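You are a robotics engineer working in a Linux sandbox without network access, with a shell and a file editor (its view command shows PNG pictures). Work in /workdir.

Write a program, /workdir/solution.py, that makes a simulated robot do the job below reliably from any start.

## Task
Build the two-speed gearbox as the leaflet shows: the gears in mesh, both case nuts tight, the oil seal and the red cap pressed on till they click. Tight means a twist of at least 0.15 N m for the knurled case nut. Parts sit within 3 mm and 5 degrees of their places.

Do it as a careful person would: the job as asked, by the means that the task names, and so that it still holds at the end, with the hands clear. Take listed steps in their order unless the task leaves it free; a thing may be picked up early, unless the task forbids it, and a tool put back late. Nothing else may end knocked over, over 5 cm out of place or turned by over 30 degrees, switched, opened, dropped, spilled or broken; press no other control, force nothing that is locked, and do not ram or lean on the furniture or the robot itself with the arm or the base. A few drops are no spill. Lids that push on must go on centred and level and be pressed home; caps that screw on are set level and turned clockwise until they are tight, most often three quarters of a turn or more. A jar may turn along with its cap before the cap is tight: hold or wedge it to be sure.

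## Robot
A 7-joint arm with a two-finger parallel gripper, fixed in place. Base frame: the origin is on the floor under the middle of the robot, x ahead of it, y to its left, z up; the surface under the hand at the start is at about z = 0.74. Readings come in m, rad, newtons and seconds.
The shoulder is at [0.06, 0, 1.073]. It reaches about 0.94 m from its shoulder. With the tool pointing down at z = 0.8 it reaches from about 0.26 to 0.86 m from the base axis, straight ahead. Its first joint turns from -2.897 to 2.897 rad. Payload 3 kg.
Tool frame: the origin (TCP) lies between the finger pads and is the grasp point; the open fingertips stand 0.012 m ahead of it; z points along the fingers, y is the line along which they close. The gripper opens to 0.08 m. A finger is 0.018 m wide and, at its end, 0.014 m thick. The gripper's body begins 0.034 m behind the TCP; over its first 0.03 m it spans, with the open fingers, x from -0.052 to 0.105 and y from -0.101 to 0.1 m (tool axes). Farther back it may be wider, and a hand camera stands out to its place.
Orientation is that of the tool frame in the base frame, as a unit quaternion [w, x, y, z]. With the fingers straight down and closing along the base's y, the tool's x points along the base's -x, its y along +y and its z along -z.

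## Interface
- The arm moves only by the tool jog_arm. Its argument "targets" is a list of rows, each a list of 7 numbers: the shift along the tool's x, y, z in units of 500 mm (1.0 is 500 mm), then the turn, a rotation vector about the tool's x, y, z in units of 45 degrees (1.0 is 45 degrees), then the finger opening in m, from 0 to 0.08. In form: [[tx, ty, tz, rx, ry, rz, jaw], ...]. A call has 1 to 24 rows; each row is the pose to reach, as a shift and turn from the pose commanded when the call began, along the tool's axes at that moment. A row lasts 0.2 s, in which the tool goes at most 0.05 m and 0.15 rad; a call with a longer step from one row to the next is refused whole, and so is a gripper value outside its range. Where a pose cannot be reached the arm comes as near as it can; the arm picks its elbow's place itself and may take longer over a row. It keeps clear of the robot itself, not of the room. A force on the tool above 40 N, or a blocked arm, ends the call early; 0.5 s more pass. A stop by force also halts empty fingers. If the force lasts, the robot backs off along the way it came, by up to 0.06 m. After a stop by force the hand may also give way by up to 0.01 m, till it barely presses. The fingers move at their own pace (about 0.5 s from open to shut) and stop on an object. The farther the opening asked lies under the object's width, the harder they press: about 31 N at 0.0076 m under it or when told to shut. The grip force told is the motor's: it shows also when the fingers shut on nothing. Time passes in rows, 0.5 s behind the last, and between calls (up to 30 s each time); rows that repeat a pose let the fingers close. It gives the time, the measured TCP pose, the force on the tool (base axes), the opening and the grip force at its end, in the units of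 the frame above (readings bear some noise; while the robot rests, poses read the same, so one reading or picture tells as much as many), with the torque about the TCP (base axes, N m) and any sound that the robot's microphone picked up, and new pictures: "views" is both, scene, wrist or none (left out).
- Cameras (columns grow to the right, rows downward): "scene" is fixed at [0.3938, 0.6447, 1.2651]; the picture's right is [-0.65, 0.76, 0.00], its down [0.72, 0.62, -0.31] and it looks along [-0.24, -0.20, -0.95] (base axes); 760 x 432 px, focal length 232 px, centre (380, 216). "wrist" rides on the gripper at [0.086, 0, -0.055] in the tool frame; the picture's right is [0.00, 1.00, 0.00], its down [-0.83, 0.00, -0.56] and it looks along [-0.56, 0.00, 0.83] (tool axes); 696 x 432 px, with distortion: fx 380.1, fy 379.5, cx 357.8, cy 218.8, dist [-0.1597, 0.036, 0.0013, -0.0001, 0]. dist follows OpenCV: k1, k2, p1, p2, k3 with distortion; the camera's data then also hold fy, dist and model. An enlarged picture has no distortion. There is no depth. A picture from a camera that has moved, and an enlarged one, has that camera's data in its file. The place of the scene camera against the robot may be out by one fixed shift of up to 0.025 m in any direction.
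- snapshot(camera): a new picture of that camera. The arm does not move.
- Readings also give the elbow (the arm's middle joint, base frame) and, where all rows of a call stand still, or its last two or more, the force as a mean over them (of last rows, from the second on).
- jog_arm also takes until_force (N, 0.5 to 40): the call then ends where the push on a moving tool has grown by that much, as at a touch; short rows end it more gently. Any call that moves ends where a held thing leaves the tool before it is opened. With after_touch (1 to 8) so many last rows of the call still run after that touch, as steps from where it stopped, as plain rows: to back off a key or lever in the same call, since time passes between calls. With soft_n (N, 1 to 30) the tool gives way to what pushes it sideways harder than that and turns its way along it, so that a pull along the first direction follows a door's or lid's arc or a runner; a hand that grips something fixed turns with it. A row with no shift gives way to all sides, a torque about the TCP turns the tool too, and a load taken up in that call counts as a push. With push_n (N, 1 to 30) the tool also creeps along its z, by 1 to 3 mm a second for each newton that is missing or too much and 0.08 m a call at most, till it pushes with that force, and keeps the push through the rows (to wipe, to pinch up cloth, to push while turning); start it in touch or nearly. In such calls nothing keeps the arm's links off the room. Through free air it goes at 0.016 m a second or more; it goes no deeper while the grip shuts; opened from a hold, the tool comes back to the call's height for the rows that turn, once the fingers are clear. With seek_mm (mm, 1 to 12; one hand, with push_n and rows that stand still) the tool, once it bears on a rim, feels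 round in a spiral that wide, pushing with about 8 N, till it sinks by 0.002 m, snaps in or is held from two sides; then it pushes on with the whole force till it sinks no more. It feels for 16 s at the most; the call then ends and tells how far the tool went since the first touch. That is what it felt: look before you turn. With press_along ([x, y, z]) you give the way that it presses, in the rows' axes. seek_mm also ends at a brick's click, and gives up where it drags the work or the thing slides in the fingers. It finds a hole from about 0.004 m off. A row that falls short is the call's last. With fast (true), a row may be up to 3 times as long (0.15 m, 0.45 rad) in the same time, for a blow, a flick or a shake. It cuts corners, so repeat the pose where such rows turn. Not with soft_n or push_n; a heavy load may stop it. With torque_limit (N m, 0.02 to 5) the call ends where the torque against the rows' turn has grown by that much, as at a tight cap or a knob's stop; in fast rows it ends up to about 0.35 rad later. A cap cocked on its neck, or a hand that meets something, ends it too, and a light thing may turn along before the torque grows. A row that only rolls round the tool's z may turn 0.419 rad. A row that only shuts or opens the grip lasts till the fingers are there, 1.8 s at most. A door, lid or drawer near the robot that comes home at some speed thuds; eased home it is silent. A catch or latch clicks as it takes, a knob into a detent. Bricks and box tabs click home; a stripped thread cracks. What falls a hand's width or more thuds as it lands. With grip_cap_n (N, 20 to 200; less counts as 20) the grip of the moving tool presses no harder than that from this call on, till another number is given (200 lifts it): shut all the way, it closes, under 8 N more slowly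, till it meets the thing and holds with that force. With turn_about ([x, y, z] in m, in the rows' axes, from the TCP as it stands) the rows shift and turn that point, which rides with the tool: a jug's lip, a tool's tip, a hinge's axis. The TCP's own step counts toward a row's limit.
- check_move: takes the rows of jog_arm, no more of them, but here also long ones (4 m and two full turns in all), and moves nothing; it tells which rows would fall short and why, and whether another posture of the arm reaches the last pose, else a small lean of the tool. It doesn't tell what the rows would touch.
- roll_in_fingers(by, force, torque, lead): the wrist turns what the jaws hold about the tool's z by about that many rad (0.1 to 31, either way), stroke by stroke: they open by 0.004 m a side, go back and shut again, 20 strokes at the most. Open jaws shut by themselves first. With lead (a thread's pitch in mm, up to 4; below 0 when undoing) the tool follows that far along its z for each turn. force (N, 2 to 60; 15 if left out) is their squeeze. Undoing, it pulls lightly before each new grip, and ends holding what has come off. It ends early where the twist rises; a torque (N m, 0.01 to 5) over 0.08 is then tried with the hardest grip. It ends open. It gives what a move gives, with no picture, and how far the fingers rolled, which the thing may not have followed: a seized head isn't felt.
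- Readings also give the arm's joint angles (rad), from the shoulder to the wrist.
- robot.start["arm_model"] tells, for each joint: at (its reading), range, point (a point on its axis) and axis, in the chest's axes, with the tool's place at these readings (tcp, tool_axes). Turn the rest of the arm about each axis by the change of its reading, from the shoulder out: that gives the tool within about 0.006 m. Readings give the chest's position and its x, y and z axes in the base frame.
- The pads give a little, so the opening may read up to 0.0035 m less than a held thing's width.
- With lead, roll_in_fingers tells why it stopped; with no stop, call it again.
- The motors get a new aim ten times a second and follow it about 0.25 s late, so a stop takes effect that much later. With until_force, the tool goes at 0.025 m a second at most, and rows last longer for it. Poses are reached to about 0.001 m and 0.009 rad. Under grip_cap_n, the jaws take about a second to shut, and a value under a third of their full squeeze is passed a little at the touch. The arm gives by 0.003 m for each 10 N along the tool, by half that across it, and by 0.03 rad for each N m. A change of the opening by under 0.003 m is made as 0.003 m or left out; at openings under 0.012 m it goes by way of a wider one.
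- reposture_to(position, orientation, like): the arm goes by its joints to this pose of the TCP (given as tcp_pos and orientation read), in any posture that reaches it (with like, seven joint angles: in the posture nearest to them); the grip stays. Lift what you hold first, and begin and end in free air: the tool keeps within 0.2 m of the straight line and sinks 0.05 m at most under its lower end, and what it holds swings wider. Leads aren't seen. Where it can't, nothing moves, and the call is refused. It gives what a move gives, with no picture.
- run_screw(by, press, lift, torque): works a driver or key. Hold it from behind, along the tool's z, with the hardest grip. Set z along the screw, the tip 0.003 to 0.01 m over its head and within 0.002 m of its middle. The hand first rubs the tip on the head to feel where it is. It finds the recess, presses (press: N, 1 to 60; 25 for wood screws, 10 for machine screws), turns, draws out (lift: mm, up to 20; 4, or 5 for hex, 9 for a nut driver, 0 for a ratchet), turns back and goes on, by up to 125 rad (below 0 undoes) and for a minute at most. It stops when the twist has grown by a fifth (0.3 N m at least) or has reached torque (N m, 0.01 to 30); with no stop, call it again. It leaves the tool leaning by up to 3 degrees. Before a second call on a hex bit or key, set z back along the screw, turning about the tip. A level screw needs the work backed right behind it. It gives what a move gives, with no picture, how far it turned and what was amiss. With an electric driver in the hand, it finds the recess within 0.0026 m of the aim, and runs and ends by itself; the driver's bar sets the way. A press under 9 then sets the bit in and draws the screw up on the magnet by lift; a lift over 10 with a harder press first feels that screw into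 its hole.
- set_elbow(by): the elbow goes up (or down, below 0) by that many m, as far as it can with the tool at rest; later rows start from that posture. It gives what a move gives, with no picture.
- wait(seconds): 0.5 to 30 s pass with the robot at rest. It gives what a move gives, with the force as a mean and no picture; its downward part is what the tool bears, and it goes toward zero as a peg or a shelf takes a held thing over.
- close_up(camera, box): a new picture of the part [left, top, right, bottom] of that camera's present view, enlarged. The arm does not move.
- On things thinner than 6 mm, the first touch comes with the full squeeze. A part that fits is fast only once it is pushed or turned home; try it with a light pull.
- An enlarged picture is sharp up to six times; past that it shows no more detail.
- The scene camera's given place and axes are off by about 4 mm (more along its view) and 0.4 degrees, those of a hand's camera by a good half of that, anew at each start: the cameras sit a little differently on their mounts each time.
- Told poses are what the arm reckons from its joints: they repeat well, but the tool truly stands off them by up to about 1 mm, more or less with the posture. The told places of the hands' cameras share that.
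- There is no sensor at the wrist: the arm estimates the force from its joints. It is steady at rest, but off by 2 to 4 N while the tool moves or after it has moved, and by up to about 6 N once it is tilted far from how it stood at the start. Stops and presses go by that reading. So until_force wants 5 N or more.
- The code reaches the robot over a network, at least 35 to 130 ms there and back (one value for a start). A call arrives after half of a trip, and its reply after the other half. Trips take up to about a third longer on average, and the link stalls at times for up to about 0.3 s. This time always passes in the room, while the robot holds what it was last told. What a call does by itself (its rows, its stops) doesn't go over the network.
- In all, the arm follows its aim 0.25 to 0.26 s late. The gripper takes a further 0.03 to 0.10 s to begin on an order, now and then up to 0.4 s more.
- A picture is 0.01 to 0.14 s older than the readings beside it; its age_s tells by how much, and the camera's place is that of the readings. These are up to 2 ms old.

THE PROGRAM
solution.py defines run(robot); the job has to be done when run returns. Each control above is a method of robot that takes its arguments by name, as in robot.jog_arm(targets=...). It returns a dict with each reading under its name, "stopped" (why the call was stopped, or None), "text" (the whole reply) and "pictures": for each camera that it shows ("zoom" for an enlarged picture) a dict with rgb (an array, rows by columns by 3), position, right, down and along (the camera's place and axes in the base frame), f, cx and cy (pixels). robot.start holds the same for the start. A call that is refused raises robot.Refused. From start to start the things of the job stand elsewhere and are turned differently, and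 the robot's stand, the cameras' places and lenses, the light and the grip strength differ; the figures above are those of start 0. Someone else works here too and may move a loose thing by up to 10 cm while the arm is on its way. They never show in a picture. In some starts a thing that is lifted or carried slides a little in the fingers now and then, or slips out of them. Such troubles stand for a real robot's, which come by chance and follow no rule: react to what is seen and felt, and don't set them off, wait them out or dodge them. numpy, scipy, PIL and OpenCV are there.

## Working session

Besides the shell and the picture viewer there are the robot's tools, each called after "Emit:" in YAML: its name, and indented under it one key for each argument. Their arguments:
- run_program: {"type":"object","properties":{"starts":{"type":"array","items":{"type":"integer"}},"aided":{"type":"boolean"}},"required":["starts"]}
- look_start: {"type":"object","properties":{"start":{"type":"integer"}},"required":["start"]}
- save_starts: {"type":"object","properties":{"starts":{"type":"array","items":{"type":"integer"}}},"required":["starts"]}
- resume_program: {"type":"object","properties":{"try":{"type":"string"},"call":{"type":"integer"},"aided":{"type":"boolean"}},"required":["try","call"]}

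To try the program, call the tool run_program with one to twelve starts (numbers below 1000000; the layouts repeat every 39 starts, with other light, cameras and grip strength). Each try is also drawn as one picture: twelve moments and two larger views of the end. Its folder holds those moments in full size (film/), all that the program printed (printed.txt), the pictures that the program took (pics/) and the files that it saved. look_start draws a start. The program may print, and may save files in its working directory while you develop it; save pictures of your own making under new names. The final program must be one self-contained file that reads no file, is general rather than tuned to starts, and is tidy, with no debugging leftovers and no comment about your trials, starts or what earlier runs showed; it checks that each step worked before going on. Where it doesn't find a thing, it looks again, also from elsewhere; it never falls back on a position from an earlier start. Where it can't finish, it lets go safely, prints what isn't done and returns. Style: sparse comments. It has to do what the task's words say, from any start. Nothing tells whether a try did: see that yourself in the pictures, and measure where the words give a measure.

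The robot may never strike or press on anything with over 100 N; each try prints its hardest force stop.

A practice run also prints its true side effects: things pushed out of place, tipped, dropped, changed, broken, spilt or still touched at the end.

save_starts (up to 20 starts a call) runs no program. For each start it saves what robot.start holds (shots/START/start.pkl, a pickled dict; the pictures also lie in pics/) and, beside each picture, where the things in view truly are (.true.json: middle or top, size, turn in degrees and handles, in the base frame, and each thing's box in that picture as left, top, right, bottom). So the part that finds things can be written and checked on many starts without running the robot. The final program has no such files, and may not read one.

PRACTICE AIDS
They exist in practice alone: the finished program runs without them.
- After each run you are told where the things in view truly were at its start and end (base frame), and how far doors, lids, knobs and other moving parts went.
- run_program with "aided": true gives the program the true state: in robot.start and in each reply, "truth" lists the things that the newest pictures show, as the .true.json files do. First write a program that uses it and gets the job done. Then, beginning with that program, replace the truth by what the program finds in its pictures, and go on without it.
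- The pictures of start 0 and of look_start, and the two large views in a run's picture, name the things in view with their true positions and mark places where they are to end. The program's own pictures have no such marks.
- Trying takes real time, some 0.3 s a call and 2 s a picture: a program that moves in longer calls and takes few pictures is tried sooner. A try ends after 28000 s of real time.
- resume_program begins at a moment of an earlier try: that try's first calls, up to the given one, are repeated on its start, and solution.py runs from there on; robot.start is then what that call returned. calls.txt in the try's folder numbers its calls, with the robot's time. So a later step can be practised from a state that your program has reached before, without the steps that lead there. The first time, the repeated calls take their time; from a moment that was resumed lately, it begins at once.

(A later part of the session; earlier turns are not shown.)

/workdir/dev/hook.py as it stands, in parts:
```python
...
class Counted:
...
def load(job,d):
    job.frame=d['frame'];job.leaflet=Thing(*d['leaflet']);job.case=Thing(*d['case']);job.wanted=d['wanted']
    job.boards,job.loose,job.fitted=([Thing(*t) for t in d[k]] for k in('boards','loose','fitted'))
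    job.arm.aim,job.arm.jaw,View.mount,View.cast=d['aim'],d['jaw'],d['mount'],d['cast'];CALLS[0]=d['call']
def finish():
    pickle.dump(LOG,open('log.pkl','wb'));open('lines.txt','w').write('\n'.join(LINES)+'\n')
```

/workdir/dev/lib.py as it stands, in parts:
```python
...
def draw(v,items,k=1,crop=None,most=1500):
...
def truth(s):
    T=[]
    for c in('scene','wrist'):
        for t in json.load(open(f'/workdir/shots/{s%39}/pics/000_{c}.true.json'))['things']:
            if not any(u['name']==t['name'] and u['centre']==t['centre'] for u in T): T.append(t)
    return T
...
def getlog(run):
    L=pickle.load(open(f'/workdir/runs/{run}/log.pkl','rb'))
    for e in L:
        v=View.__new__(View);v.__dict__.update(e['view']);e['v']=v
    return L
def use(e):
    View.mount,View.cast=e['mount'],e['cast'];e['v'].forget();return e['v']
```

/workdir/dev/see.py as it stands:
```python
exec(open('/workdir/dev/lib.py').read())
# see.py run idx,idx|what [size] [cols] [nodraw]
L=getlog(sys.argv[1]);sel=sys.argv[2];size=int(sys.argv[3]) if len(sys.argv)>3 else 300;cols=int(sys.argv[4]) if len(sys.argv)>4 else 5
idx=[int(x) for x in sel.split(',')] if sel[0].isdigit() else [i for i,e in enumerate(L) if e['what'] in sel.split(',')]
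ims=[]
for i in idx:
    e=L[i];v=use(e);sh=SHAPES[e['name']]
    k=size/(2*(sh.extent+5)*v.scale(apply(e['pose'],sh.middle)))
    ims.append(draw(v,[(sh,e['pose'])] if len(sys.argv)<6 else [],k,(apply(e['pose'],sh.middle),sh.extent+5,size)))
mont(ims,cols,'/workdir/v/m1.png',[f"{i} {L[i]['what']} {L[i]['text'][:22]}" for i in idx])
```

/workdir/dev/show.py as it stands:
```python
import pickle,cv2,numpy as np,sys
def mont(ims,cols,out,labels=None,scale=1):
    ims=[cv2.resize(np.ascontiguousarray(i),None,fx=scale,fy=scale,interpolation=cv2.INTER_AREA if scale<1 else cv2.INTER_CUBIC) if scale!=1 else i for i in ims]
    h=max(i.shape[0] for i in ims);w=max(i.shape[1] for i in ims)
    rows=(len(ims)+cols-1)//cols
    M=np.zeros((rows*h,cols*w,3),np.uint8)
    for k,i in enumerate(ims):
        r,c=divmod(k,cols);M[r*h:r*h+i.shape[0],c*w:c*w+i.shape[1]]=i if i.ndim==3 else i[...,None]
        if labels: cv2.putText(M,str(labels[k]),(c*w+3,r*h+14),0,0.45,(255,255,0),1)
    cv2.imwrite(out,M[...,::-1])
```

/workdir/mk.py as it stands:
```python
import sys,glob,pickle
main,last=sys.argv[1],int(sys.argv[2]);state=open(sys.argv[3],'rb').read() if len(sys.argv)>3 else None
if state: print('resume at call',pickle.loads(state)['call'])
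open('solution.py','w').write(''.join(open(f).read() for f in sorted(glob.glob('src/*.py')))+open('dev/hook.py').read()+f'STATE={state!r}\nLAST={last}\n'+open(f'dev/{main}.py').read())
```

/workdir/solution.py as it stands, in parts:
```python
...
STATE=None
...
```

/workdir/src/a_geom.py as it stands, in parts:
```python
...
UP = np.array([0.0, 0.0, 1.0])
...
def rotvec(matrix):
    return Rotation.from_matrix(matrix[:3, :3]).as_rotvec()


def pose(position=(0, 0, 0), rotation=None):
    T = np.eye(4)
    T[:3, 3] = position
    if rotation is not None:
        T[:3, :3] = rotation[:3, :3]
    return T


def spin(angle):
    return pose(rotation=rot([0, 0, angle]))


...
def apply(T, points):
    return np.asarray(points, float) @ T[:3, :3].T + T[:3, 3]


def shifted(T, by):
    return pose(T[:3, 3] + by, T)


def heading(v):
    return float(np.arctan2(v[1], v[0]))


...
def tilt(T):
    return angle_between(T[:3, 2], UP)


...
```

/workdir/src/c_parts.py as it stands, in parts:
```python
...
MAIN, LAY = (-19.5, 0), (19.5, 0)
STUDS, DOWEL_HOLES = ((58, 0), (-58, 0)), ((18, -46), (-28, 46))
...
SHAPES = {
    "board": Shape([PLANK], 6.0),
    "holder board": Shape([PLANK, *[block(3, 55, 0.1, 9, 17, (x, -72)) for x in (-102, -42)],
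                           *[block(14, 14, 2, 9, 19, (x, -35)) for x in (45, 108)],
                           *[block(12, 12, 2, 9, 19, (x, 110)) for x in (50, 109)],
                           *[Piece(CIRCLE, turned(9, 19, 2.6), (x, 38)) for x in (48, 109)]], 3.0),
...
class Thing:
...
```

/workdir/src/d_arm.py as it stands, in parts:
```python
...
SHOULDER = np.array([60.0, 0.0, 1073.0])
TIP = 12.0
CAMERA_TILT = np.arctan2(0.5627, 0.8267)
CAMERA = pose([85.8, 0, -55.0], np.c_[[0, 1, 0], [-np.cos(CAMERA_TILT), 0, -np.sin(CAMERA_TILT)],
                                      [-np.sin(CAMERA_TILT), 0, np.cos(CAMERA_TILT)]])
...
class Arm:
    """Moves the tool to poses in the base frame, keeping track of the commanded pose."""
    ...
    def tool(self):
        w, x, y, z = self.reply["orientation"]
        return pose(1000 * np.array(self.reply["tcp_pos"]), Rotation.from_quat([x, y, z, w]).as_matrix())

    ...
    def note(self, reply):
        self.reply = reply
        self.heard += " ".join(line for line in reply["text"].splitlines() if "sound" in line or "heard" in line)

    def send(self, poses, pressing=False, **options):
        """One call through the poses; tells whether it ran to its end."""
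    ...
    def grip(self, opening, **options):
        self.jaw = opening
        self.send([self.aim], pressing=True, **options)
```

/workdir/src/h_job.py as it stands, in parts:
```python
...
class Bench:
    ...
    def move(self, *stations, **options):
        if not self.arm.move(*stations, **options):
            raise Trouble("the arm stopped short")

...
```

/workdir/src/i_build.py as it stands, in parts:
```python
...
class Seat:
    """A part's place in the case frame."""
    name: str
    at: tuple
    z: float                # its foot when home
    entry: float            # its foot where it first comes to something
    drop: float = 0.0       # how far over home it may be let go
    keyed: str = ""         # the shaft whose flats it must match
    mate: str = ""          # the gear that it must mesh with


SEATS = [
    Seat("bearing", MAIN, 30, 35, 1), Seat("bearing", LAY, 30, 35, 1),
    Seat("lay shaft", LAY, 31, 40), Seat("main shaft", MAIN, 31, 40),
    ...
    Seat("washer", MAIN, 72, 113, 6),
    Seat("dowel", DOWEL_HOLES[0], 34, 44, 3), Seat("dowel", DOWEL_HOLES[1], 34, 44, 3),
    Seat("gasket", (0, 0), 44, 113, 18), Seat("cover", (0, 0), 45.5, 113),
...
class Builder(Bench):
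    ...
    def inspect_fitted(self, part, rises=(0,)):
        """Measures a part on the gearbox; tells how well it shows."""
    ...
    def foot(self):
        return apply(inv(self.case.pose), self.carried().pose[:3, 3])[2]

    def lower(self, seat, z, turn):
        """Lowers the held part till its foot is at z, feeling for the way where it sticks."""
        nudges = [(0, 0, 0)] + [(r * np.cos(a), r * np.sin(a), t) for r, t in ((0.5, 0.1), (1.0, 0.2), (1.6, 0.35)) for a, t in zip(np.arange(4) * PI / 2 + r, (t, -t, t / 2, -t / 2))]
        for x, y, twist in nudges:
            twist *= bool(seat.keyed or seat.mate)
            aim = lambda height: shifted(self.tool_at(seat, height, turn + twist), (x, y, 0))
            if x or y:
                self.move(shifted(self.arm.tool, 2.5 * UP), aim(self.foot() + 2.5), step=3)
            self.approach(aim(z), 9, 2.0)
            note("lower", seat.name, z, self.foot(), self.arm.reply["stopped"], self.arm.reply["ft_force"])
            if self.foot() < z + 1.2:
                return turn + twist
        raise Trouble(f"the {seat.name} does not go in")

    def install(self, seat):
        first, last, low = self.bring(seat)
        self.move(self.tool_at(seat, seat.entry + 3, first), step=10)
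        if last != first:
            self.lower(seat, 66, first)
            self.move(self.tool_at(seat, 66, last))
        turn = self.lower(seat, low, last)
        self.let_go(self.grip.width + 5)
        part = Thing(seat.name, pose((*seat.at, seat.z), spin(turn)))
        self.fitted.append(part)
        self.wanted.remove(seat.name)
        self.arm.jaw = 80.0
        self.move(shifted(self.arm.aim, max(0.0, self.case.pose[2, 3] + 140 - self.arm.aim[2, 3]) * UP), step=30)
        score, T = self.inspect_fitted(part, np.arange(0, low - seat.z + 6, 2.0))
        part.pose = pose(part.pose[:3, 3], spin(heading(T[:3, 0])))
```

View /workdir/v/m1.png

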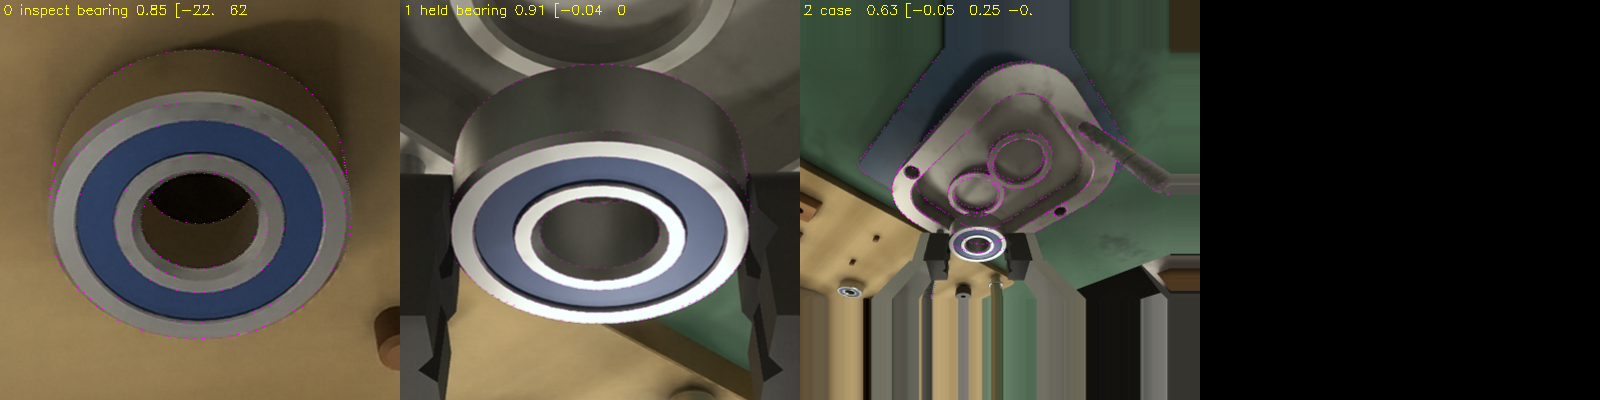

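```bash
cd /workdir && cat > dev/exp.py <<'EOF'
def run(robot):
    arm=Arm(robot)
    def say(t): print(t,np.round(arm.tool[:3,3],2),arm.reply['ft_force'],arm.reply['wrist_torque'],round(arm.width,1),arm.reply['stopped'])
    arm.jaw=0
    say('begin');print(robot.start['text'][:900])
    T=arm.tool
    for k in range(1,8):
        arm.send([shifted(T,-k*2*UP)]*3,pressing=True);say(k*2)
    for k in range(15,21):
        arm.send([shifted(T,-k*UP)]*3,pressing=True);say(k)
    print(arm.reply['text'])
EOF
python3 mk.py exp 0
```

```text
(no output)
```

Emit:
resume_program:
  try: "012_start0"
  call: 45

```text
start 0: the program ran to its end; ended at 105 s after 13 calls; force stops 0; side effects: gb case is still touched; gb bearing0 is still touched; picture: runs/013_start0/film.png
truly, at the start (base frame, m): gearbox case middle [0.149, 0.58, 0.787], turned -2.0 degrees; ball bearing middle [-0.022, 0.628, 0.754], turned 104.0 degrees; ball bearing middle [-0.124, 0.578, 0.754], turned -18.0 degrees; long main shaft middle [-0.067, 0.53, 0.791], turned 0.0 degrees; short lay shaft middle [0.029, 0.45, 0.777], turned -53.0 degrees; large gear middle [0.348, 0.425, 0.753], turned 56.0 degrees; small pinion middle [0.494, 0.41, 0.753], turned -97.0 degrees; black selector ring middle [0.559, 0.418, 0.755], turned 88.0 degrees; bronze spacer middle [0.559, 0.616, 0.755], turned -35.0 degrees; large brass gear middle [0.329, 0.554, 0.753], turned -17.0 degrees; small brass gear middle [0.411, 0.688, 0.753], turned 107.0 degrees; thrust washer middle [0.492, 0.531, 0.758], turned -2.0 degrees; brass dowel middle [0.035, 0.699, 0.76], turned -111.0 degrees; green case gasket middle [-0.184, 0.493, 0.758], turned 0.0 degrees; gearbox cover middle [-0.238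, 0.644, 0.773], turned -77.0 degrees; chain sprocket middle [0.327, 0.634, 0.753], turned -2.0 degrees
truly, at the end (base frame, m): gearbox case middle [0.149, 0.58, 0.787], turned -2.0 degrees; ball bearing middle [0.129, 0.581, 0.776], turned 65.0 degrees; large gear middle [0.348, 0.425, 0.753], turned 56.0 degrees; small pinion middle [0.494, 0.41, 0.753], turned -97.0 degrees; black selector ring middle [0.559, 0.418, 0.755], turned 88.0 degrees; bronze spacer middle [0.559, 0.616, 0.755], turned -35.0 degrees; large brass gear middle [0.329, 0.554, 0.753], turned -17.0 degrees; small brass gear middle [0.411, 0.688, 0.753], turned 107.0 degrees; thrust washer middle [0.492, 0.531, 0.758], turned -2.0 degrees; gearbox cover middle [-0.238, 0.644, 0.773], turned -77.0 degrees; chain sprocket middle [0.327, 0.634, 0.753], turned -2.0 degrees; green oil seal middle [0.27, 0.625, 0.749], turned 147.0 degrees; red shaft cap middle [0.486, 0.677, 0.755], turned -51.0 degrees; gearbox shaft board middle [-0.112, 0.565, 0.75], turned 0.0 degrees; gearbox leaflet middle [0.161, 0.879, 0.873], turned -1.0 degrees; gear board middle [0.423, 0.539, 0.748], turned -2.0 degrees
begin [129.2 579.5 795.7] [-3.9, 0.9, 1.5] [-0.13, -0.37, -0.14] 30.4 None
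time_s: 89.9
tcp_pos: [0.1292, 0.5795, 0.7957]
orientation: [0.0, 0.932, 0.362, -0.002]
ft_force: [-3.9, 0.9, 1.5]
wrist_torque: [-0.13, -0.37, -0.14]
grip_width: 0.0304
gripper_force: 31.1
joint angles: [0.496, 0.941, 0.986, 1.993, -1.08, 0.866, -1.773]
elbow: [0.276, 0.195, 1.222]
joints allow a turn about the tool's z of: [4.887, -1.92]
chest position: [-0.0001, 0.0, 1.0731]
chest axes: [[1.0, 0.0, 0.0], [0.0, 1.0, 0.0], [0.0, 0.0, 1.0]]
2 [129.3 579.7 794.2] [-2.3, 1.3, -0.1] [-0.14, -0.22, -0.07] 30.4 None
4 [129.4 579.8 792.3] [-3.4, 0.8, 1.0] [-0.06, -0.33, 0.06] 30.4 None
6 [129.2 579.7 791.5] [-1.8, 2.6, 4.0] [-0.36, -0.24, -0.05] 30.4 None
8 [129.2 579.7 791.4] [-1.6, 0.6, 8.3] [-0.38, -0.25, -0.03] 30.4 None
10 [129.4 580.3 790.5] [-0.1, 0.7, 10.6] [-0.33, -0.14, -0.06] 30.4 None
12 [129.2 580.2 789.3] [-1.2, 1.7, 12.9] [-0.46, -0.19, -0.03] 30.4 None
14 [129.2 580.2 789.3] [-1.0, -0.1, 17.7] [-0.43, -0.17, -0.02] 30.4 None
15 [129.3 580.4 788.7] [-1.2, -1.6, 17.7] [-0.41, -0.21, 0.03] 30.4 None
16 [129.3 580.4 788.7] [-1.2, -2.0, 19.1] [-0.41, -0.18, 0.04] 30.7 None
17 [129.4 580.3 787.7] [-0.8, -4.3, 18.5] [-0.21, -0.1, 0.07] 30.4 None
18 [129.2 580.4 787.3] [-1.4, -4.1, 19.4] [-0.3, -0.22, 0.04] 30.4 None
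19 [129.2 580.4 787.3] [-1.6, -5.2, 22.9] [-0.34, -0.24, 0.05] 30.4 None
20 [129.1 580.4 787.3] [-1.5, -5.9, 25.4] [-0.38, -0.26, 0.07] 30.4 None
time_s: 105.5
tcp_pos: [0.1291, 0.5804, 0.7873]
orientation: [0.0, 0.932, 0.363, 0.0]
ft_force: [-1.5, -5.9, 25.4]
mean force: [-1.57, -5.96, 25.46]
wrist_torque: [-0.38, -0.26, 0.07]
grip_width: 0.0304
gripper_force: 31.0
joint angles: [0.511, 0.955, 0.965, 1.981, -1.096, 0.855, -1.77]
elbow: [0.2749, 0.199, 1.2172]
joints allow a turn about the tool's z of: [5.061, -1.92]
chest position: [0.0001, -0.0007, 1.0729]
chest axes: [[1.0, 0.0, 0.0001], [0.0, 1.0, 0.0006], [-0.0001, -0.0006, 1.0]]
```

```bash
cd /workdir && cat > dev/exp.py <<'EOF'
def run(robot):
    job=Builder(Counted(robot));load(job,pickle.loads(STATE));arm=job.arm;arm.aim=arm.tool
    def say(t): print(t,np.round(arm.tool[:3,3],2),arm.reply['ft_force'],round(arm.width,1),arm.reply['stopped'])
    arm.jaw=0
    T=arm.tool
    arm.send([shifted(T,-4*UP)]*2,pressing=True);say(4)
    arm.grip(38);say('open')
    arm.move(shifted(T,30*UP),step=10)
    part=Thing('bearing',pose((*MAIN,30)));job.fitted.append(part)
    s,P=job.inspect_fitted(part,(0,2,4));print(s,P[:3,3],np.degrees(tilt(P)))
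    arm.grip(14)
    arm.move(shifted(T,6*UP),step=10)
    for k in range(5,-11,-1):
        arm.send([shifted(T,k*UP)]*2,pressing=True);say(k)
    arm.move(shifted(T,30*UP),step=10);arm.grip(60)
    s,P=job.inspect_fitted(part,(0,2,4));print(s,P[:3,3],np.degrees(tilt(P)))
    finish()
EOF
python3 mk.py exp 0 runs/012_start0/state00.pkl
```

```text
resume at call 34
```

Emit:
resume_program:
  try: "012_start0"
  call: 45

```text
start 0: the program ran to its end; ended at 116 s after 25 calls; force stops 0; side effects: none; picture: runs/014_start0/film.png
truly, at the start (base frame, m): gearbox case middle [0.149, 0.58, 0.787], turned -2.0 degrees; ball bearing middle [-0.022, 0.628, 0.754], turned 104.0 degrees; ball bearing middle [-0.124, 0.578, 0.754], turned -18.0 degrees; long main shaft middle [-0.067, 0.53, 0.791], turned 0.0 degrees; short lay shaft middle [0.029, 0.45, 0.777], turned -53.0 degrees; large gear middle [0.348, 0.425, 0.753], turned 56.0 degrees; small pinion middle [0.494, 0.41, 0.753], turned -97.0 degrees; black selector ring middle [0.559, 0.418, 0.755], turned 88.0 degrees; bronze spacer middle [0.559, 0.616, 0.755], turned -35.0 degrees; large brass gear middle [0.329, 0.554, 0.753], turned -17.0 degrees; small brass gear middle [0.411, 0.688, 0.753], turned 107.0 degrees; thrust washer middle [0.492, 0.531, 0.758], turned -2.0 degrees; brass dowel middle [0.035, 0.699, 0.76], turned -111.0 degrees; green case gasket middle [-0.184, 0.493, 0.758], turned 0.0 degrees; gearbox cover middle [-0.238, 0.644, 0.773], turned -77.0 degrees; chain sprocket middle [0.327, 0.634, 0.753], turned -2.0 degrees
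truly, at the end (base frame, m): gearbox case middle [0.149, 0.58, 0.787], turned -2.0 degrees; ball bearing middle [0.129, 0.581, 0.775], turned 65.0 degrees; ball bearing middle [-0.124, 0.578, 0.754], turned -18.0 degrees; long main shaft middle [-0.067, 0.53, 0.791], turned 0.0 degrees; short lay shaft middle [0.029, 0.45, 0.777], turned -53.0 degrees; large gear middle [0.348, 0.425, 0.753], turned 56.0 degrees; small pinion middle [0.494, 0.41, 0.753], turned -97.0 degrees; black selector ring middle [0.559, 0.418, 0.755], turned 88.0 degrees; bronze spacer middle [0.559, 0.616, 0.755], turned -35.0 degrees; large brass gear middle [0.329, 0.554, 0.753], turned -17.0 degrees; small brass gear middle [0.411, 0.688, 0.753], turned 107.0 degrees; thrust washer middle [0.492, 0.531, 0.758], turned -2.0 degrees; brass dowel middle [0.035, 0.699, 0.76], turned -111.0 degrees; green case gasket middle [-0.184, 0.493, 0.758], turned 0.0 degrees; gearbox cover middle [-0.238, 0.644, 0.773], turned -77.0 degrees; chain sprocket middle [0.327, 0.634, 0.753], turned -2.0 degrees
4 [129.2 579.7 792.2] [-2.0, 2.1, -0.8] 30.4 None
open [129.2 579.7 792.2] [-1.9, 2.1, -0.4] 38.4 None
0.8985529922623627 [-19.31868954  -0.06916329  32.41909146] 2.7525376249217333
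5 [129.7 580.1 801. ] [-1.7, -0.1, 1.8] 14.6 None
4 [129.7 580.1 800.1] [-1.6, 1.8, 1.7] 14.6 None
3 [129.8 580.1 799. ] [-2.1, 1.3, 1.7] 14.6 None
2 [129.7 580.1 798. ] [-2.2, 2.3, -0.4] 14.6 None
1 [129.8 580.2 796.9] [-1.1, 0.3, 0.3] 14.6 None
0 [129.6 580.  795.8] [-1.5, 1.6, 1.4] 14.6 None
-1 [129.6 580.  795.4] [-0.1, 3.9, 3.8] 14.6 None
-2 [129.6 580.  795. ] [-0.3, 0.6, 5.6] 14.6 None
-3 [129.8 579.7 794.8] [-0.1, 0.5, 5.9] 14.6 None
-4 [129.6 579.6 793.9] [-0.4, 0.7, 7.5] 14.9 None
-5 [129.6 579.7 793.6] [-0.4, 0.3, 10.5] 14.9 None
-6 [129.6 579.7 793.5] [-0.3, -0.2, 11.1] 14.9 None
-7 [129.5 579.7 793.5] [-0.2, -1.4, 13.8] 14.9 None
-8 [129.5 579.8 793.5] [0.0, -2.2, 16.1] 14.9 None
-9 [129.5 580.2 793.2] [-0.2, -2.1, 16.4] 14.9 None
-10 [129.4 580.4 792.7] [-0.4, -2.4, 19.5] 14.9 None
0.895880971329096 [-19.83912387   0.55203275  30.44580444] 0.27555037565074775
```

```bash
cd /workdir && cat > /tmp/a.py <<'EOF'
exec(open('/workdir/dev/lib.py').read())
d=pickle.load(open('runs/012_start0/state00.pkl','rb'))
print(d['case'][1][:3,3],np.degrees(rotvec(d['case'][1])),d['mount'][:3,3],np.degrees(rotvec(d['mount'])))
for t in truth(0):
    if 'case' in t['name'] or 'bearing' in t['name']: print(t)
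L=getlog('014_start0');ims=[]
for e in L:
    v=use(e);ims.append(draw(v,[(SHAPES['bearing'],e['pose']),(SHAPES['case'],d['case'][1])],1.0));print(v.rgb.shape,v.f,v.centre,v.tool[:3,3])
e=getlog('012_start0')[2];v=use(e);print(e['pose'][:3,3],v.rgb.shape,v.f,v.centre)
ims.append(draw(v,[(SHAPES['case'],e['pose'])],2.0,most=3000))
cv2.imwrite('v/m1.png',np.vstack([np.hstack(ims[:2]),ims[2]])[...,::-1])
EOF
python3 /tmp/a.py
```

```text
[148.7  579.37 740.08] [-0.07  0.01 -1.71] [-1.41 -2.15  1.35] [ 0.1  -0.01  0.05]
{'name': 'gearbox case', 'centre': [0.149, 0.58, 0.787], 'size': [0.16, 0.15, 0.095], 'yaw': -2.0, 'tilt': 0, 'foot_top_z': [0.74, 0.835], 'box': [388, 153, 475, 234]}
{'name': 'ball bearing', 'centre': [-0.022, 0.628, 0.754], 'size': [0.032, 0.032, 0.01], 'yaw': 104.0, 'tilt': 0, 'foot_top_z': [0.749, 0.759], 'box': [481, 148, 495, 161]}
{'name': 'ball bearing', 'centre': [-0.124, 0.578, 0.754], 'size': [0.032, 0.032, 0.01], 'yaw': -18.0, 'tilt': 0, 'foot_top_z': [0.749, 0.759], 'box': [486, 113, 499, 125]}
{'name': 'green case gasket', 'centre': [-0.184, 0.493, 0.758], 'size': [0.128, 0.104, 0.002], 'yaw': 0.0, 'tilt': 0, 'foot_top_z': [0.757, 0.758], 'box': [455, 70, 502, 109]}
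(434, 696, 3) 1241.3 [339.9  76.4] [129.7 579.6 826.2]
(434, 696, 3) 1234.4 [334.8  72. ] [129.2 579.8 825.1]
[148.66 579.62 739.99] (434, 696, 3) 315.8 [358.3 220.9]
```

View /workdir/v/m1.png

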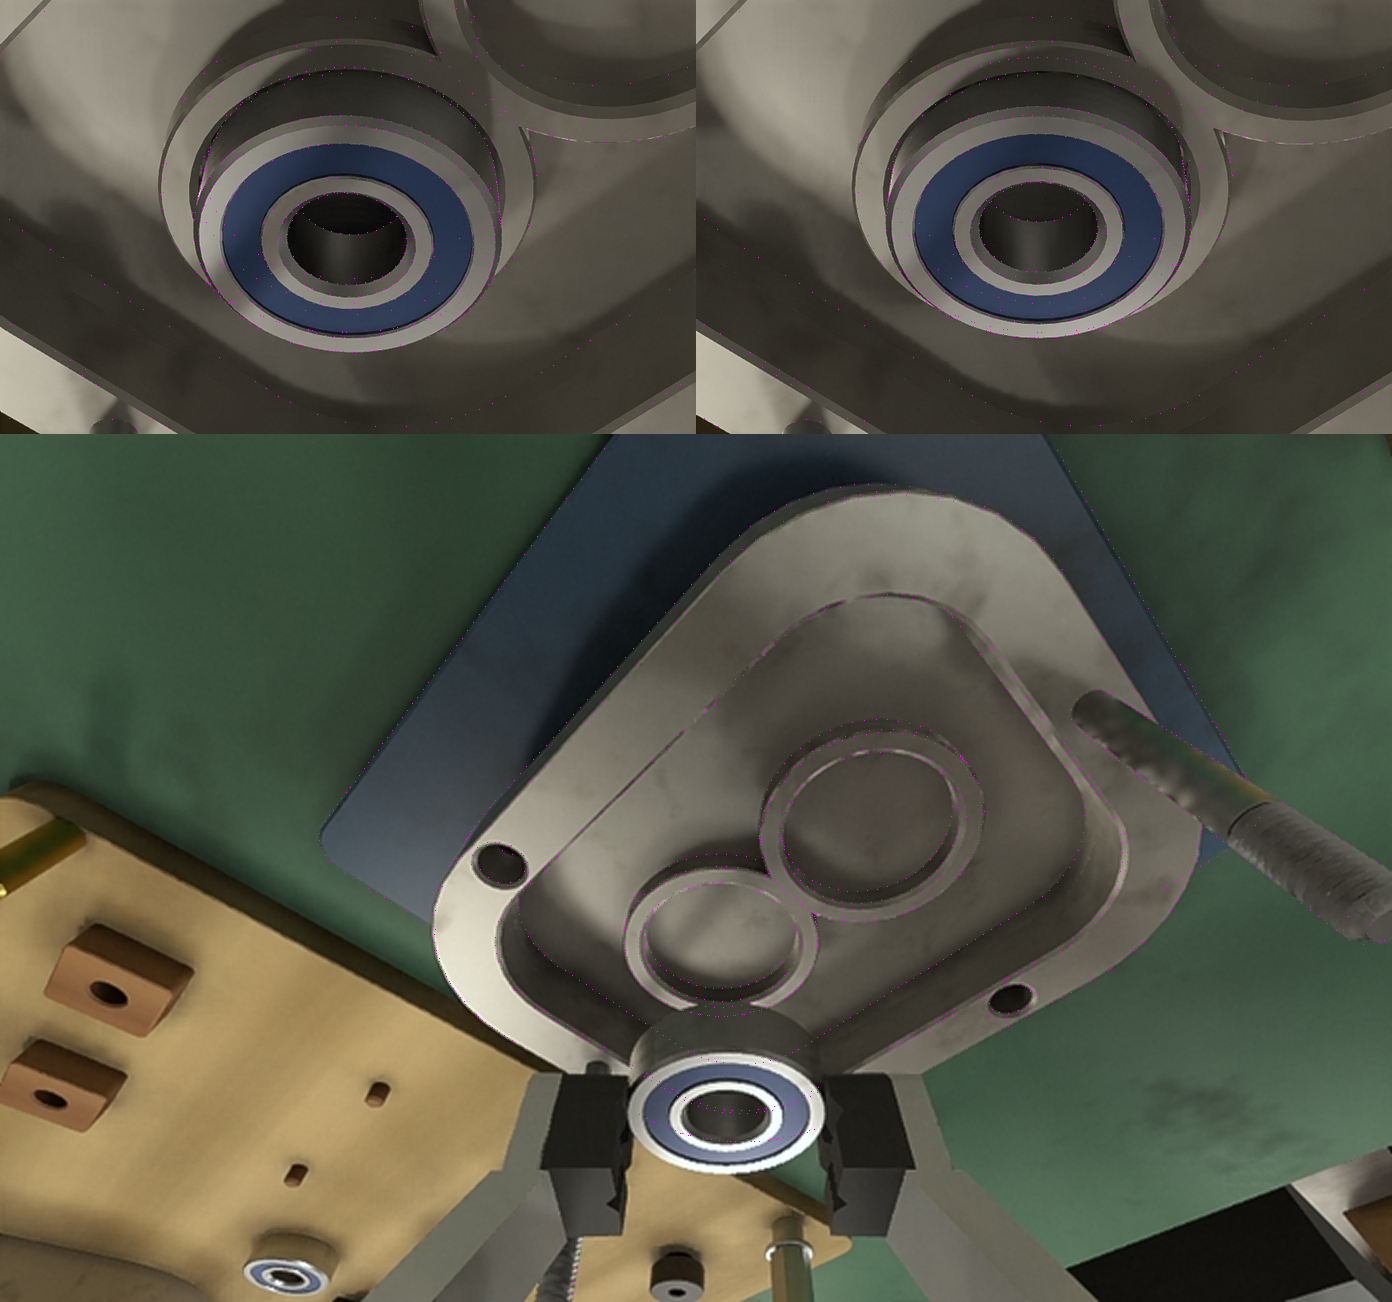

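```bash
cd /workdir && python3 - <<'EOF'
import re
p='src/i_build.py';s=open(p).read()
s=s.replace('''    mate: str = ""          # the gear that it must mesh with
''','''    mate: str = ""          # the gear that it must mesh with
    press: float = -1.0     # the opening at which the fingertips press it home, if it sits tight
''')
s=s.replace('''Seat("bearing", MAIN, 30, 35, 1), Seat("bearing", LAY, 30, 35, 1),''','''Seat("bearing", MAIN, 30, 35, 1, press=16), Seat("bearing", LAY, 30, 35, 1, press=16),''')
s=s.replace('''Seat("dowel", DOWEL_HOLES[0], 34, 44, 3), Seat("dowel", DOWEL_HOLES[1], 34, 44, 3),''','''Seat("dowel", DOWEL_HOLES[0], 34, 44, 3, press=0), Seat("dowel", DOWEL_HOLES[1], 34, 44, 3, press=0),''')
s=s.replace('''            if self.foot() < z + 1.2:
                return''','''            if self.foot() < max(z + 1.2, (seat.entry - 0.8) * (seat.press >= 0)):
                return''')
s=s.replace('''    def install(self, seat):''','''    def press(self, seat, force):
        """Presses on a fitted part with the fingertips; tells how far over home it stays."""
        self.arm.grip(seat.press)
        home = pose(apply(self.case.pose, (*seat.at, seat.z + SHAPES[seat.name].height + TIP)), self.arm.aim)
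        self.move(shifted(home, 9 * UP), step=10, until_force=8)
        self.arm.move(shifted(home, -force / STIFFNESS * UP), step=2.5, rest=3, until_force=38, pressing=True)
        over = self.arm.tool[2, 3] - home[2, 3]
        note("press", seat.name, over, self.arm.reply["ft_force"])
        self.move(shifted(home, 15 * UP), step=8)
        return over

    def install(self, seat):''')
s=s.replace('''        self.arm.jaw = 80.0
        self.move(shifted(self.arm.aim, max''','''        if seat.press >= 0:
            self.press(seat, 28)
        self.arm.jaw = 80.0
        self.move(shifted(self.arm.aim, max''')
open(p,'w').write(s)
p='src/d_arm.py';s=open(p).read()
s=s.replace("TIP = 12.0\n","TIP = 12.0\nSTIFFNESS = 2.7     # N for each mm that the arm is held back\n")
open(p,'w').write(s)
EOF
python3 mk.py main1 11 runs/012_start0/state00.pkl
```

```text
resume at call 34
```

Emit:
resume_program:
  try: "012_start0"
  call: 34

```text
start 0: the program ran to its end; ended at 174 s after 78 calls; force stops 0; side effects: gb lay is still touched; picture: runs/015_start0/film.png
truly, at the start (base frame, m): gearbox case middle [0.149, 0.58, 0.787], turned -2.0 degrees; ball bearing middle [-0.022, 0.628, 0.754], turned 104.0 degrees; ball bearing middle [-0.124, 0.578, 0.754], turned -18.0 degrees; long main shaft middle [-0.067, 0.53, 0.791], turned 0.0 degrees; short lay shaft middle [0.029, 0.45, 0.777], turned -53.0 degrees; large gear middle [0.348, 0.425, 0.753], turned 56.0 degrees; small pinion middle [0.494, 0.41, 0.753], turned -97.0 degrees; black selector ring middle [0.559, 0.418, 0.755], turned 88.0 degrees; bronze spacer middle [0.559, 0.616, 0.755], turned -35.0 degrees; large brass gear middle [0.329, 0.554, 0.753], turned -17.0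 degrees; small brass gear middle [0.411, 0.688, 0.753], turned 107.0 degrees; thrust washer middle [0.492, 0.531, 0.758], turned -2.0 degrees; brass dowel middle [0.035, 0.699, 0.76], turned -111.0 degrees; green case gasket middle [-0.184, 0.493, 0.758], turned 0.0 degrees; gearbox cover middle [-0.238, 0.644, 0.773], turned -77.0 degrees; chain sprocket middle [0.327, 0.634, 0.753], turned -2.0 degrees
truly, at the end (base frame, m): gearbox case middle [0.149, 0.58, 0.787], turned -2.0 degrees; ball bearing middle [0.129, 0.581, 0.775], turned 65.0 degrees; ball bearing middle [0.168, 0.579, 0.776], turned -45.0 degrees; long main shaft middle [-0.067, 0.53, 0.791], turned 0.0 degrees; short lay shaft middle [0.169, 0.579, 0.8], turned -61.0 degrees; large gear middle [0.348, 0.425, 0.753], turned 56.0 degrees; small pinion middle [0.494, 0.41, 0.753], turned -97.0 degrees; black selector ring middle [0.559, 0.418, 0.755], turned 88.0 degrees; bronze spacer middle [0.559, 0.616, 0.755], turned -35.0 degrees; large brass gear middle [0.329, 0.554, 0.753], turned -17.0 degrees; small brass gear middle [0.411, 0.688, 0.753], turned 107.0 degrees; thrust washer middle [0.492, 0.531, 0.758], turned -2.0 degrees; brass dowel middle [0.035, 0.699, 0.76], turned -111.0 degrees; brass dowel middle [-0.06, 0.724, 0.751], turned -90.0 degrees; gearbox cover middle [-0.238, 0.644, 0.773], turned -77.0 degrees; chain sprocket middle [0.327, 0.634, 0.753], turned -2.0 degrees
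1492, in install
    turn = self.lower(seat, low, last)
  File "solution.py", line 1473, in lower
    raise Trouble(f"the {seat.name} does not go in")
<run_path>.Trouble: the lay shaft does not go in
```

```bash
cd /workdir && sed -i 's/x=\[l for l in r\[.text.\].splitlines() if any(w in l.lower() for w in(.sound.,.heard.,.click.,.thud.,.crack.,.reach.,.slid.,.left.))\]/x=[l for l in r["text"].splitlines() if any(w in l.lower() for w in("sound","heard","click","thud","crack","reach","slid","left"))];st=str(r.get("stopped")).replace("the force on the tool changed by as much as was asked; the commanded pose now lies on the row'"'"'s line, as far along as the tool got","touch")/; s/x+\[str(r.get(.stopped.))\]/x+[st]/' dev/hook.py; sed -i 's/self.foot(), self.arm.reply\["stopped"\], /self.foot(), x, y, twist, /' src/i_build.py; cut -c1-110 runs/015_start0/lines.txt | grep -v jog_arm; python3 dev/see.py 015_start0 inspect,held,fitted 400 4
```

```text
34 ==== state 0 bearing t=61 cpu=0
36 inspect#0 bearing 0.84 [-22.1 628.  754. ] tilt 0
39 gripped bearing 30.40 32 31.40
42 held#1 bearing 0.90 [-0.19 -0.07  0.16] [-0.1 -0.   0.2]
43 case#2  0.62 [ 0.05  0.14 -0.05] [ 0.   0.  -0.1]
46 lower bearing 30.00 33.22 stopped in row 6: the force on the tool changed by as much as was asked; the comm
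52 press bearing -0.14 [-1.4, -3.9, 25.2]
55 fitted#3 bearing 0.85 [-19.95   0.53  29.97] [ -0.2   0.  -29.4]
55 ==== state 1 bearing t=92 cpu=2
57 inspect#4 bearing 0.91 [-124.  578.  754.] tilt 0
60 gripped bearing 30.10 32 31.20
63 held#5 bearing 0.83 [-0.    0.38  0.09] [-0.1  0.  -0.5]
64 case#6  0.63 [-0.05 -0.06 -0.07] [-0.  -0.   0.2]
67 lower bearing 30.00 33.65 stopped in row 6: the force on the tool changed by as much as was asked; the comm
73 press bearing 3.62 [-0.7, -10.9, 35.4]
76 fitted#7 bearing 0.90 [19.29  0.22 33.46] [ -0.    0.6 -30. ]
76 ==== state 2 lay shaft t=123 cpu=4
78 inspect#8 lay shaft 0.67 [ 28.9 450.1 777.5] tilt 0
81 gripped lay shaft 13.00 13 30.70
84 held#9 lay shaft 0.70 [ 0.49 -0.98  0.64] [-0.2 -1.5  0.2]
85 case#10  0.61 [-0.02  0.17  0.17] [0.  0.1 0. ]
88 lower lay shaft 31.00 34.10 None [-2.3, -0.2, 9.5]
90 lower lay shaft 31.00 33.80 stopped in row 4: the force on the tool changed by as much as was asked; the co
92 lower lay shaft 31.00 33.60 None [0.0, 0.3, 6.5]
94 lower lay shaft 31.00 33.40 stopped in row 4: the force on the tool changed by as much as was asked; the co
96 lower lay shaft 31.00 33.50 None [-4.3, 3.7, 3.2]
98 lower lay shaft 31.00 33.31 stopped in row 4: the force on the tool changed by as much as was asked; the co
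100 lower lay shaft 31.00 33.20 None [0.7, 1.5, 4.4]
102 lower lay shaft 31.00 33.20 None [-0.4, 4.9, 3.4]
104 lower lay shaft 31.00 32.91 None [-5.6, 4.6, 5.1]
106 lower lay shaft 31.00 32.81 stopped in row 4: the force on the tool changed by as much as was asked; the c
108 lower lay shaft 31.00 32.70 None [3.3, 3.5, 2.3]
110 lower lay shaft 31.00 32.60 None [-1.4, 6.6, 4.0]
112 lower lay shaft 31.00 32.51 None [-7.5, 1.5, 3.4]
Traceback (most recent call last):
  File "solution.py", line 1552, in run
    save(job,k);job.install(SEATS[k])
                ~~~~~~~~~~~^^^^^^^^^^
  File "solution.py", line 1492, in install
    turn = self.lower(seat, low, last)
  File "solution.py", line 1473, in lower
    raise Trouble(f"the {seat.name} does not go in")
<run_path>.Trouble: the lay shaft does not go in
```

```bash
cd /workdir && cat > dev/exp.py <<'EOF'
def run(robot):
    arm=Arm(robot)
    def say(t): print(t,np.round(arm.tool[:3,3],1),'%.1f'%np.degrees(heading(arm.tool[:3,0])),arm.reply['ft_force'],arm.reply['wrist_torque'][2],round(arm.width,1),arm.reply['stopped'] or '')
    arm.jaw=0
    say('begin')
    T=arm.tool
    arm.move(shifted(T,-8*UP),step=2,pressing=True);say('down')
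    for k in range(1,14):
        arm.send([shifted(T,-8*UP)@spin(0.06*k)]*2,pressing=True);say(k)
EOF
python3 mk.py exp 0
```

```text
(no output)
```

Emit:
resume_program:
  try: "015_start0"
  call: 66

```text
start 0: the program ran to its end; ended at 124 s after 14 calls; force stops 0; side effects: gb bearing1 is still touched; picture: runs/016_start0/film.png
truly, at the start (base frame, m): gearbox case middle [0.149, 0.58, 0.787], turned -2.0 degrees; ball bearing middle [-0.022, 0.628, 0.754], turned 104.0 degrees; ball bearing middle [-0.124, 0.578, 0.754], turned -18.0 degrees; long main shaft middle [-0.067, 0.53, 0.791], turned 0.0 degrees; short lay shaft middle [0.029, 0.45, 0.777], turned -53.0 degrees; large gear middle [0.348, 0.425, 0.753], turned 56.0 degrees; small pinion middle [0.494, 0.41, 0.753], turned -97.0 degrees; black selector ring middle [0.559, 0.418, 0.755], turned 88.0 degrees; bronze spacer middle [0.559, 0.616, 0.755], turned -35.0 degrees; large brass gear middle [0.329, 0.554, 0.753], turned -17.0 degrees; small brass gear middle [0.411, 0.688, 0.753], turned 107.0 degrees; thrust washer middle [0.492, 0.531, 0.758], turned -2.0 degrees; brass dowel middle [0.035, 0.699, 0.76], turned -111.0 degrees; green case gasket middle [-0.184, 0.493, 0.758], turned 0.0 degrees; gearbox cover middle [-0.238, 0.644, 0.773], turned -77.0 degrees; chain sprocket middle [0.327, 0.634, 0.753], turned -2.0 degrees
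truly, at the end (base frame, m): gearbox case middle [0.149, 0.58, 0.787], turned -2.0 degrees; ball bearing middle [0.129, 0.581, 0.775], turned 65.0 degrees; ball bearing middle [0.168, 0.579, 0.775], turned -49.0 degrees; long main shaft middle [-0.067, 0.53, 0.791], turned 0.0 degrees; large gear middle [0.348, 0.425, 0.753], turned 56.0 degrees; small pinion middle [0.494, 0.41, 0.753], turned -97.0 degrees; black selector ring middle [0.559, 0.418, 0.755], turned 88.0 degrees; bronze spacer middle [0.559, 0.616, 0.755], turned -35.0 degrees; large brass gear middle [0.329, 0.554, 0.753], turned -17.0 degrees; small brass gear middle [0.411, 0.688, 0.753], turned 107.0 degrees; thrust washer middle [0.492, 0.531, 0.758], turned -2.0 degrees; gearbox cover middle [-0.238, 0.644, 0.773], turned -77.0 degrees; chain sprocket middle [0.327, 0.634, 0.753], turned -2.0 degrees; green oil seal middle [0.27, 0.625, 0.749], turned 147.0 degrees; red shaft cap middle [0.486, 0.677, 0.755], turned -51.0 degrees; gear board middle [0.423, 0.539, 0.748], turned -2.0 degrees
begin [168.2 579.3 795. ] -0.8 [-2.0, 0.4, 2.8] 0.12 0.0 stopped in row 4: the held thing left the tool; the commanded pose is now the measured one
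down [168.1 579.8 793.5] -0.8 [-2.1, -3.6, 18.7] 0.05 0.0 
1 [168.2 580.  793. ] -3.8 [-1.5, -4.7, 14.5] 0.07 0.0 
2 [168.3 580.2 792.5] -7.2 [-1.3, -3.0, 14.2] -0.02 0.0 
3 [167.7 580.1 792.3] -10.8 [-3.9, 0.3, 11.7] 0.07 0.0 
4 [167.2 580.6 792.3] -14.5 [-3.4, 1.2, 12.2] 0.0 0.0 
5 [167.1 580.6 792.3] -17.6 [-4.5, 1.8, 9.9] 0.11 0.0 
6 [166.9 580.8 792.3] -21.0 [-4.6, 1.9, 10.8] 0.11 0.0 
7 [166.3 581.1 792.2] -24.6 [-5.5, 2.0, 11.5] 0.12 0.0 
8 [166.  581.4 792.2] -27.8 [-5.4, 3.3, 7.8] -0.01 0.0 
9 [165.3 580.9 791.9] -31.3 [-7.1, 0.5, 9.9] 0.11 0.0 
10 [165.5 581.9 792.2] -34.7 [-6.9, 2.5, 10.7] 0.14 0.0 
11 [165.2 582.  792.2] -38.2 [-8.4, 3.6, 9.9] 0.14 0.0 
12 [165.  582.3 792.2] -41.7 [-7.8, 2.7, 10.5] 0.25 0.0 
13 [164.7 582.  791.9] -45.2 [-7.4, 3.2, 10.5] 0.08 0.0
```

```bash
cd /workdir && grep -n jog_arm runs/015_start0/lines.txt | cut -c1-140 | head; sed -n 56,76p runs/015_start0/calls.txt; ls runs/016_start0 runs/016_start0/film; head -c 600 runs/016_start0/calls.txt | head -3; tail -22 runs/016_start0/calls.txt | head -10
```

```text
6:46   [jog_arm] stopped in row 6: the force on the tool changed by as much as was asked; the commanded pose now lies on the row's line, as 
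15:67   [jog_arm] stopped in row 6: the force on the tool changed by as much as was asked; the commanded pose now lies on the row's line, as
25:90   [jog_arm] stopped in row 4: the force on the tool changed by as much as was asked; the commanded pose now lies on the row's line, as
28:94   [jog_arm] stopped in row 4: the force on the tool changed by as much as was asked; the commanded pose now lies on the row's line, as
31:98   [jog_arm] stopped in row 4: the force on the tool changed by as much as was asked; the commanded pose now lies on the row's line, as
36:106   [jog_arm] stopped in row 4: the force on the tool changed by as much as was asked; the commanded pose now lies on the row's line, a
56 96.2 s jog_arm
57 96.3 s close_up
58 98.4 s jog_arm
59 100.6 s jog_arm
60 101.6 s jog_arm
61 103.0 s jog_arm
62 106.5 s jog_arm
63 106.5 s close_up
64 106.8 s close_up
65 107.9 s jog_arm
66 109.3 s jog_arm
67 111.0 s jog_arm
68 112.0 s jog_arm
69 113.2 s jog_arm
70 114.3 s jog_arm
71 115.3 s jog_arm
72 117.7 s jog_arm
73 120.4 s jog_arm
74 122.0 s jog_arm
75 123.4 s jog_arm
76 123.5 s close_up
runs/016_start0:
calls.txt
film
film.png
printed.txt
solution.py

runs/016_start0/film:
00_61s.png
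01_67s.png
02_75s.png
03_81s.png
04_87s.png
05_92s.png
06_92s.png
07_98s.png
08_106s.png
09_113s.png
10_120s.png
11_124s.png
1 4.8 s jog_arm
2 4.9 s close_up
3 7.5 s jog_arm
59 100.6 s jog_arm
60 101.6 s jog_arm
61 103.0 s jog_arm
62 106.5 s jog_arm
63 106.5 s close_up
64 106.8 s close_up
65 107.9 s jog_arm
66 109.1 s jog_arm
67 110.7 s jog_arm
68 111.7 s jog_arm
```

View /workdir/runs/016_start0/film.png

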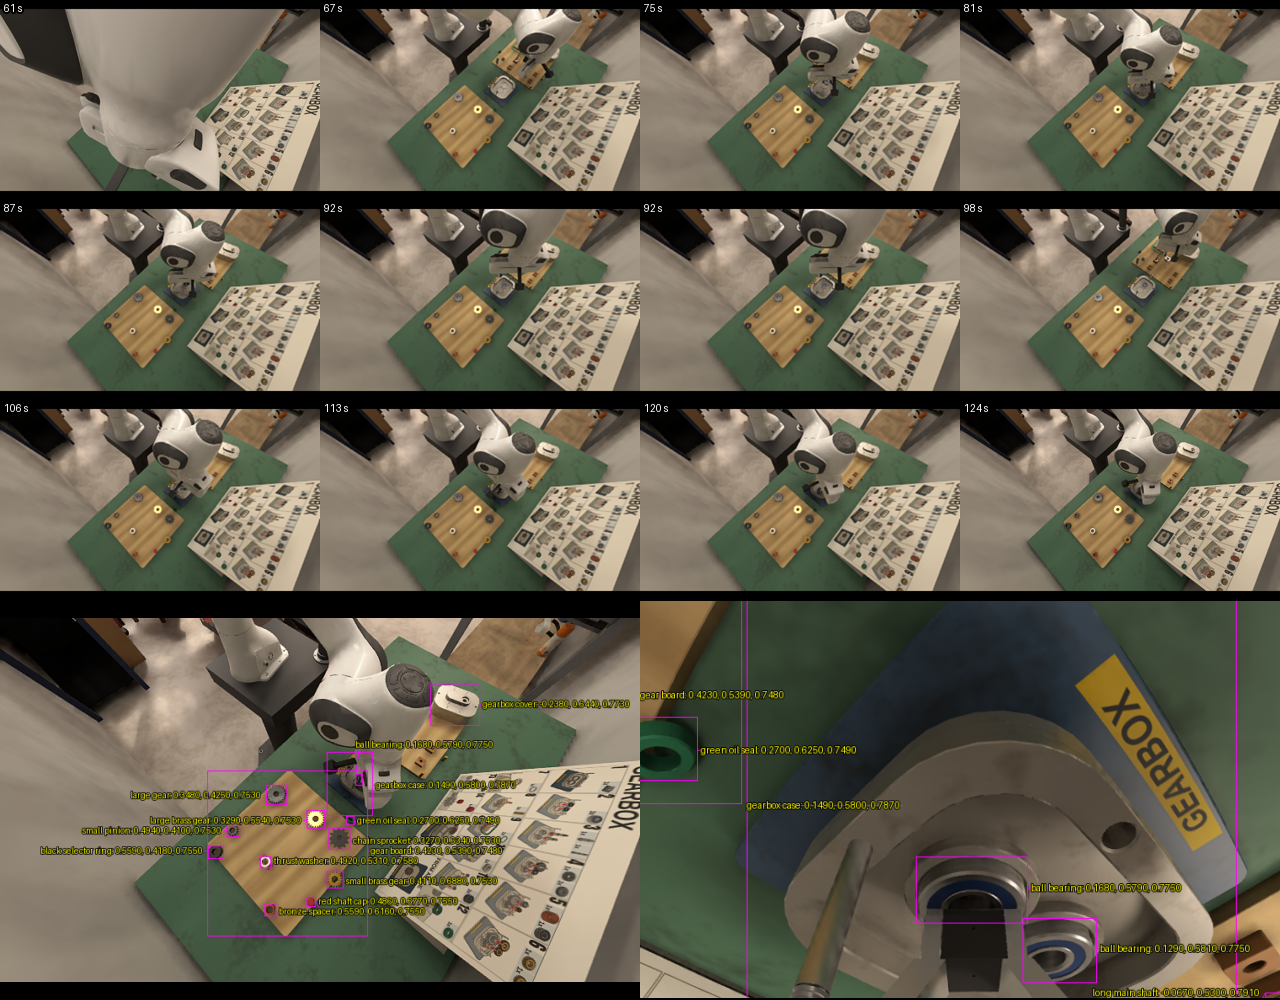

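```bash
cd /workdir && cat > dev/exp.py <<'EOF'
def run(robot):
    arm=Arm(robot)
    def say(t): print(t,np.round(arm.tool[:3,3],1),'%.1f'%np.degrees(heading(arm.tool[:3,0])),arm.reply['ft_force'],arm.reply['wrist_torque'][2],round(arm.width,1),arm.reply['stopped'] or '')
    arm.jaw=0
    say('begin')
    T=pose((168.2,579.2,795.7),arm.tool)
    arm.move(T,step=8);say('over')
    arm.move(shifted(T,-8*UP),step=2,pressing=True);say('down')
    for k in range(1,12):
        arm.send([shifted(T,-9*UP)@spin(0.06*k)]*2,pressing=True);say(k)
EOF
python3 mk.py exp 0
```

```text
(no output)
```

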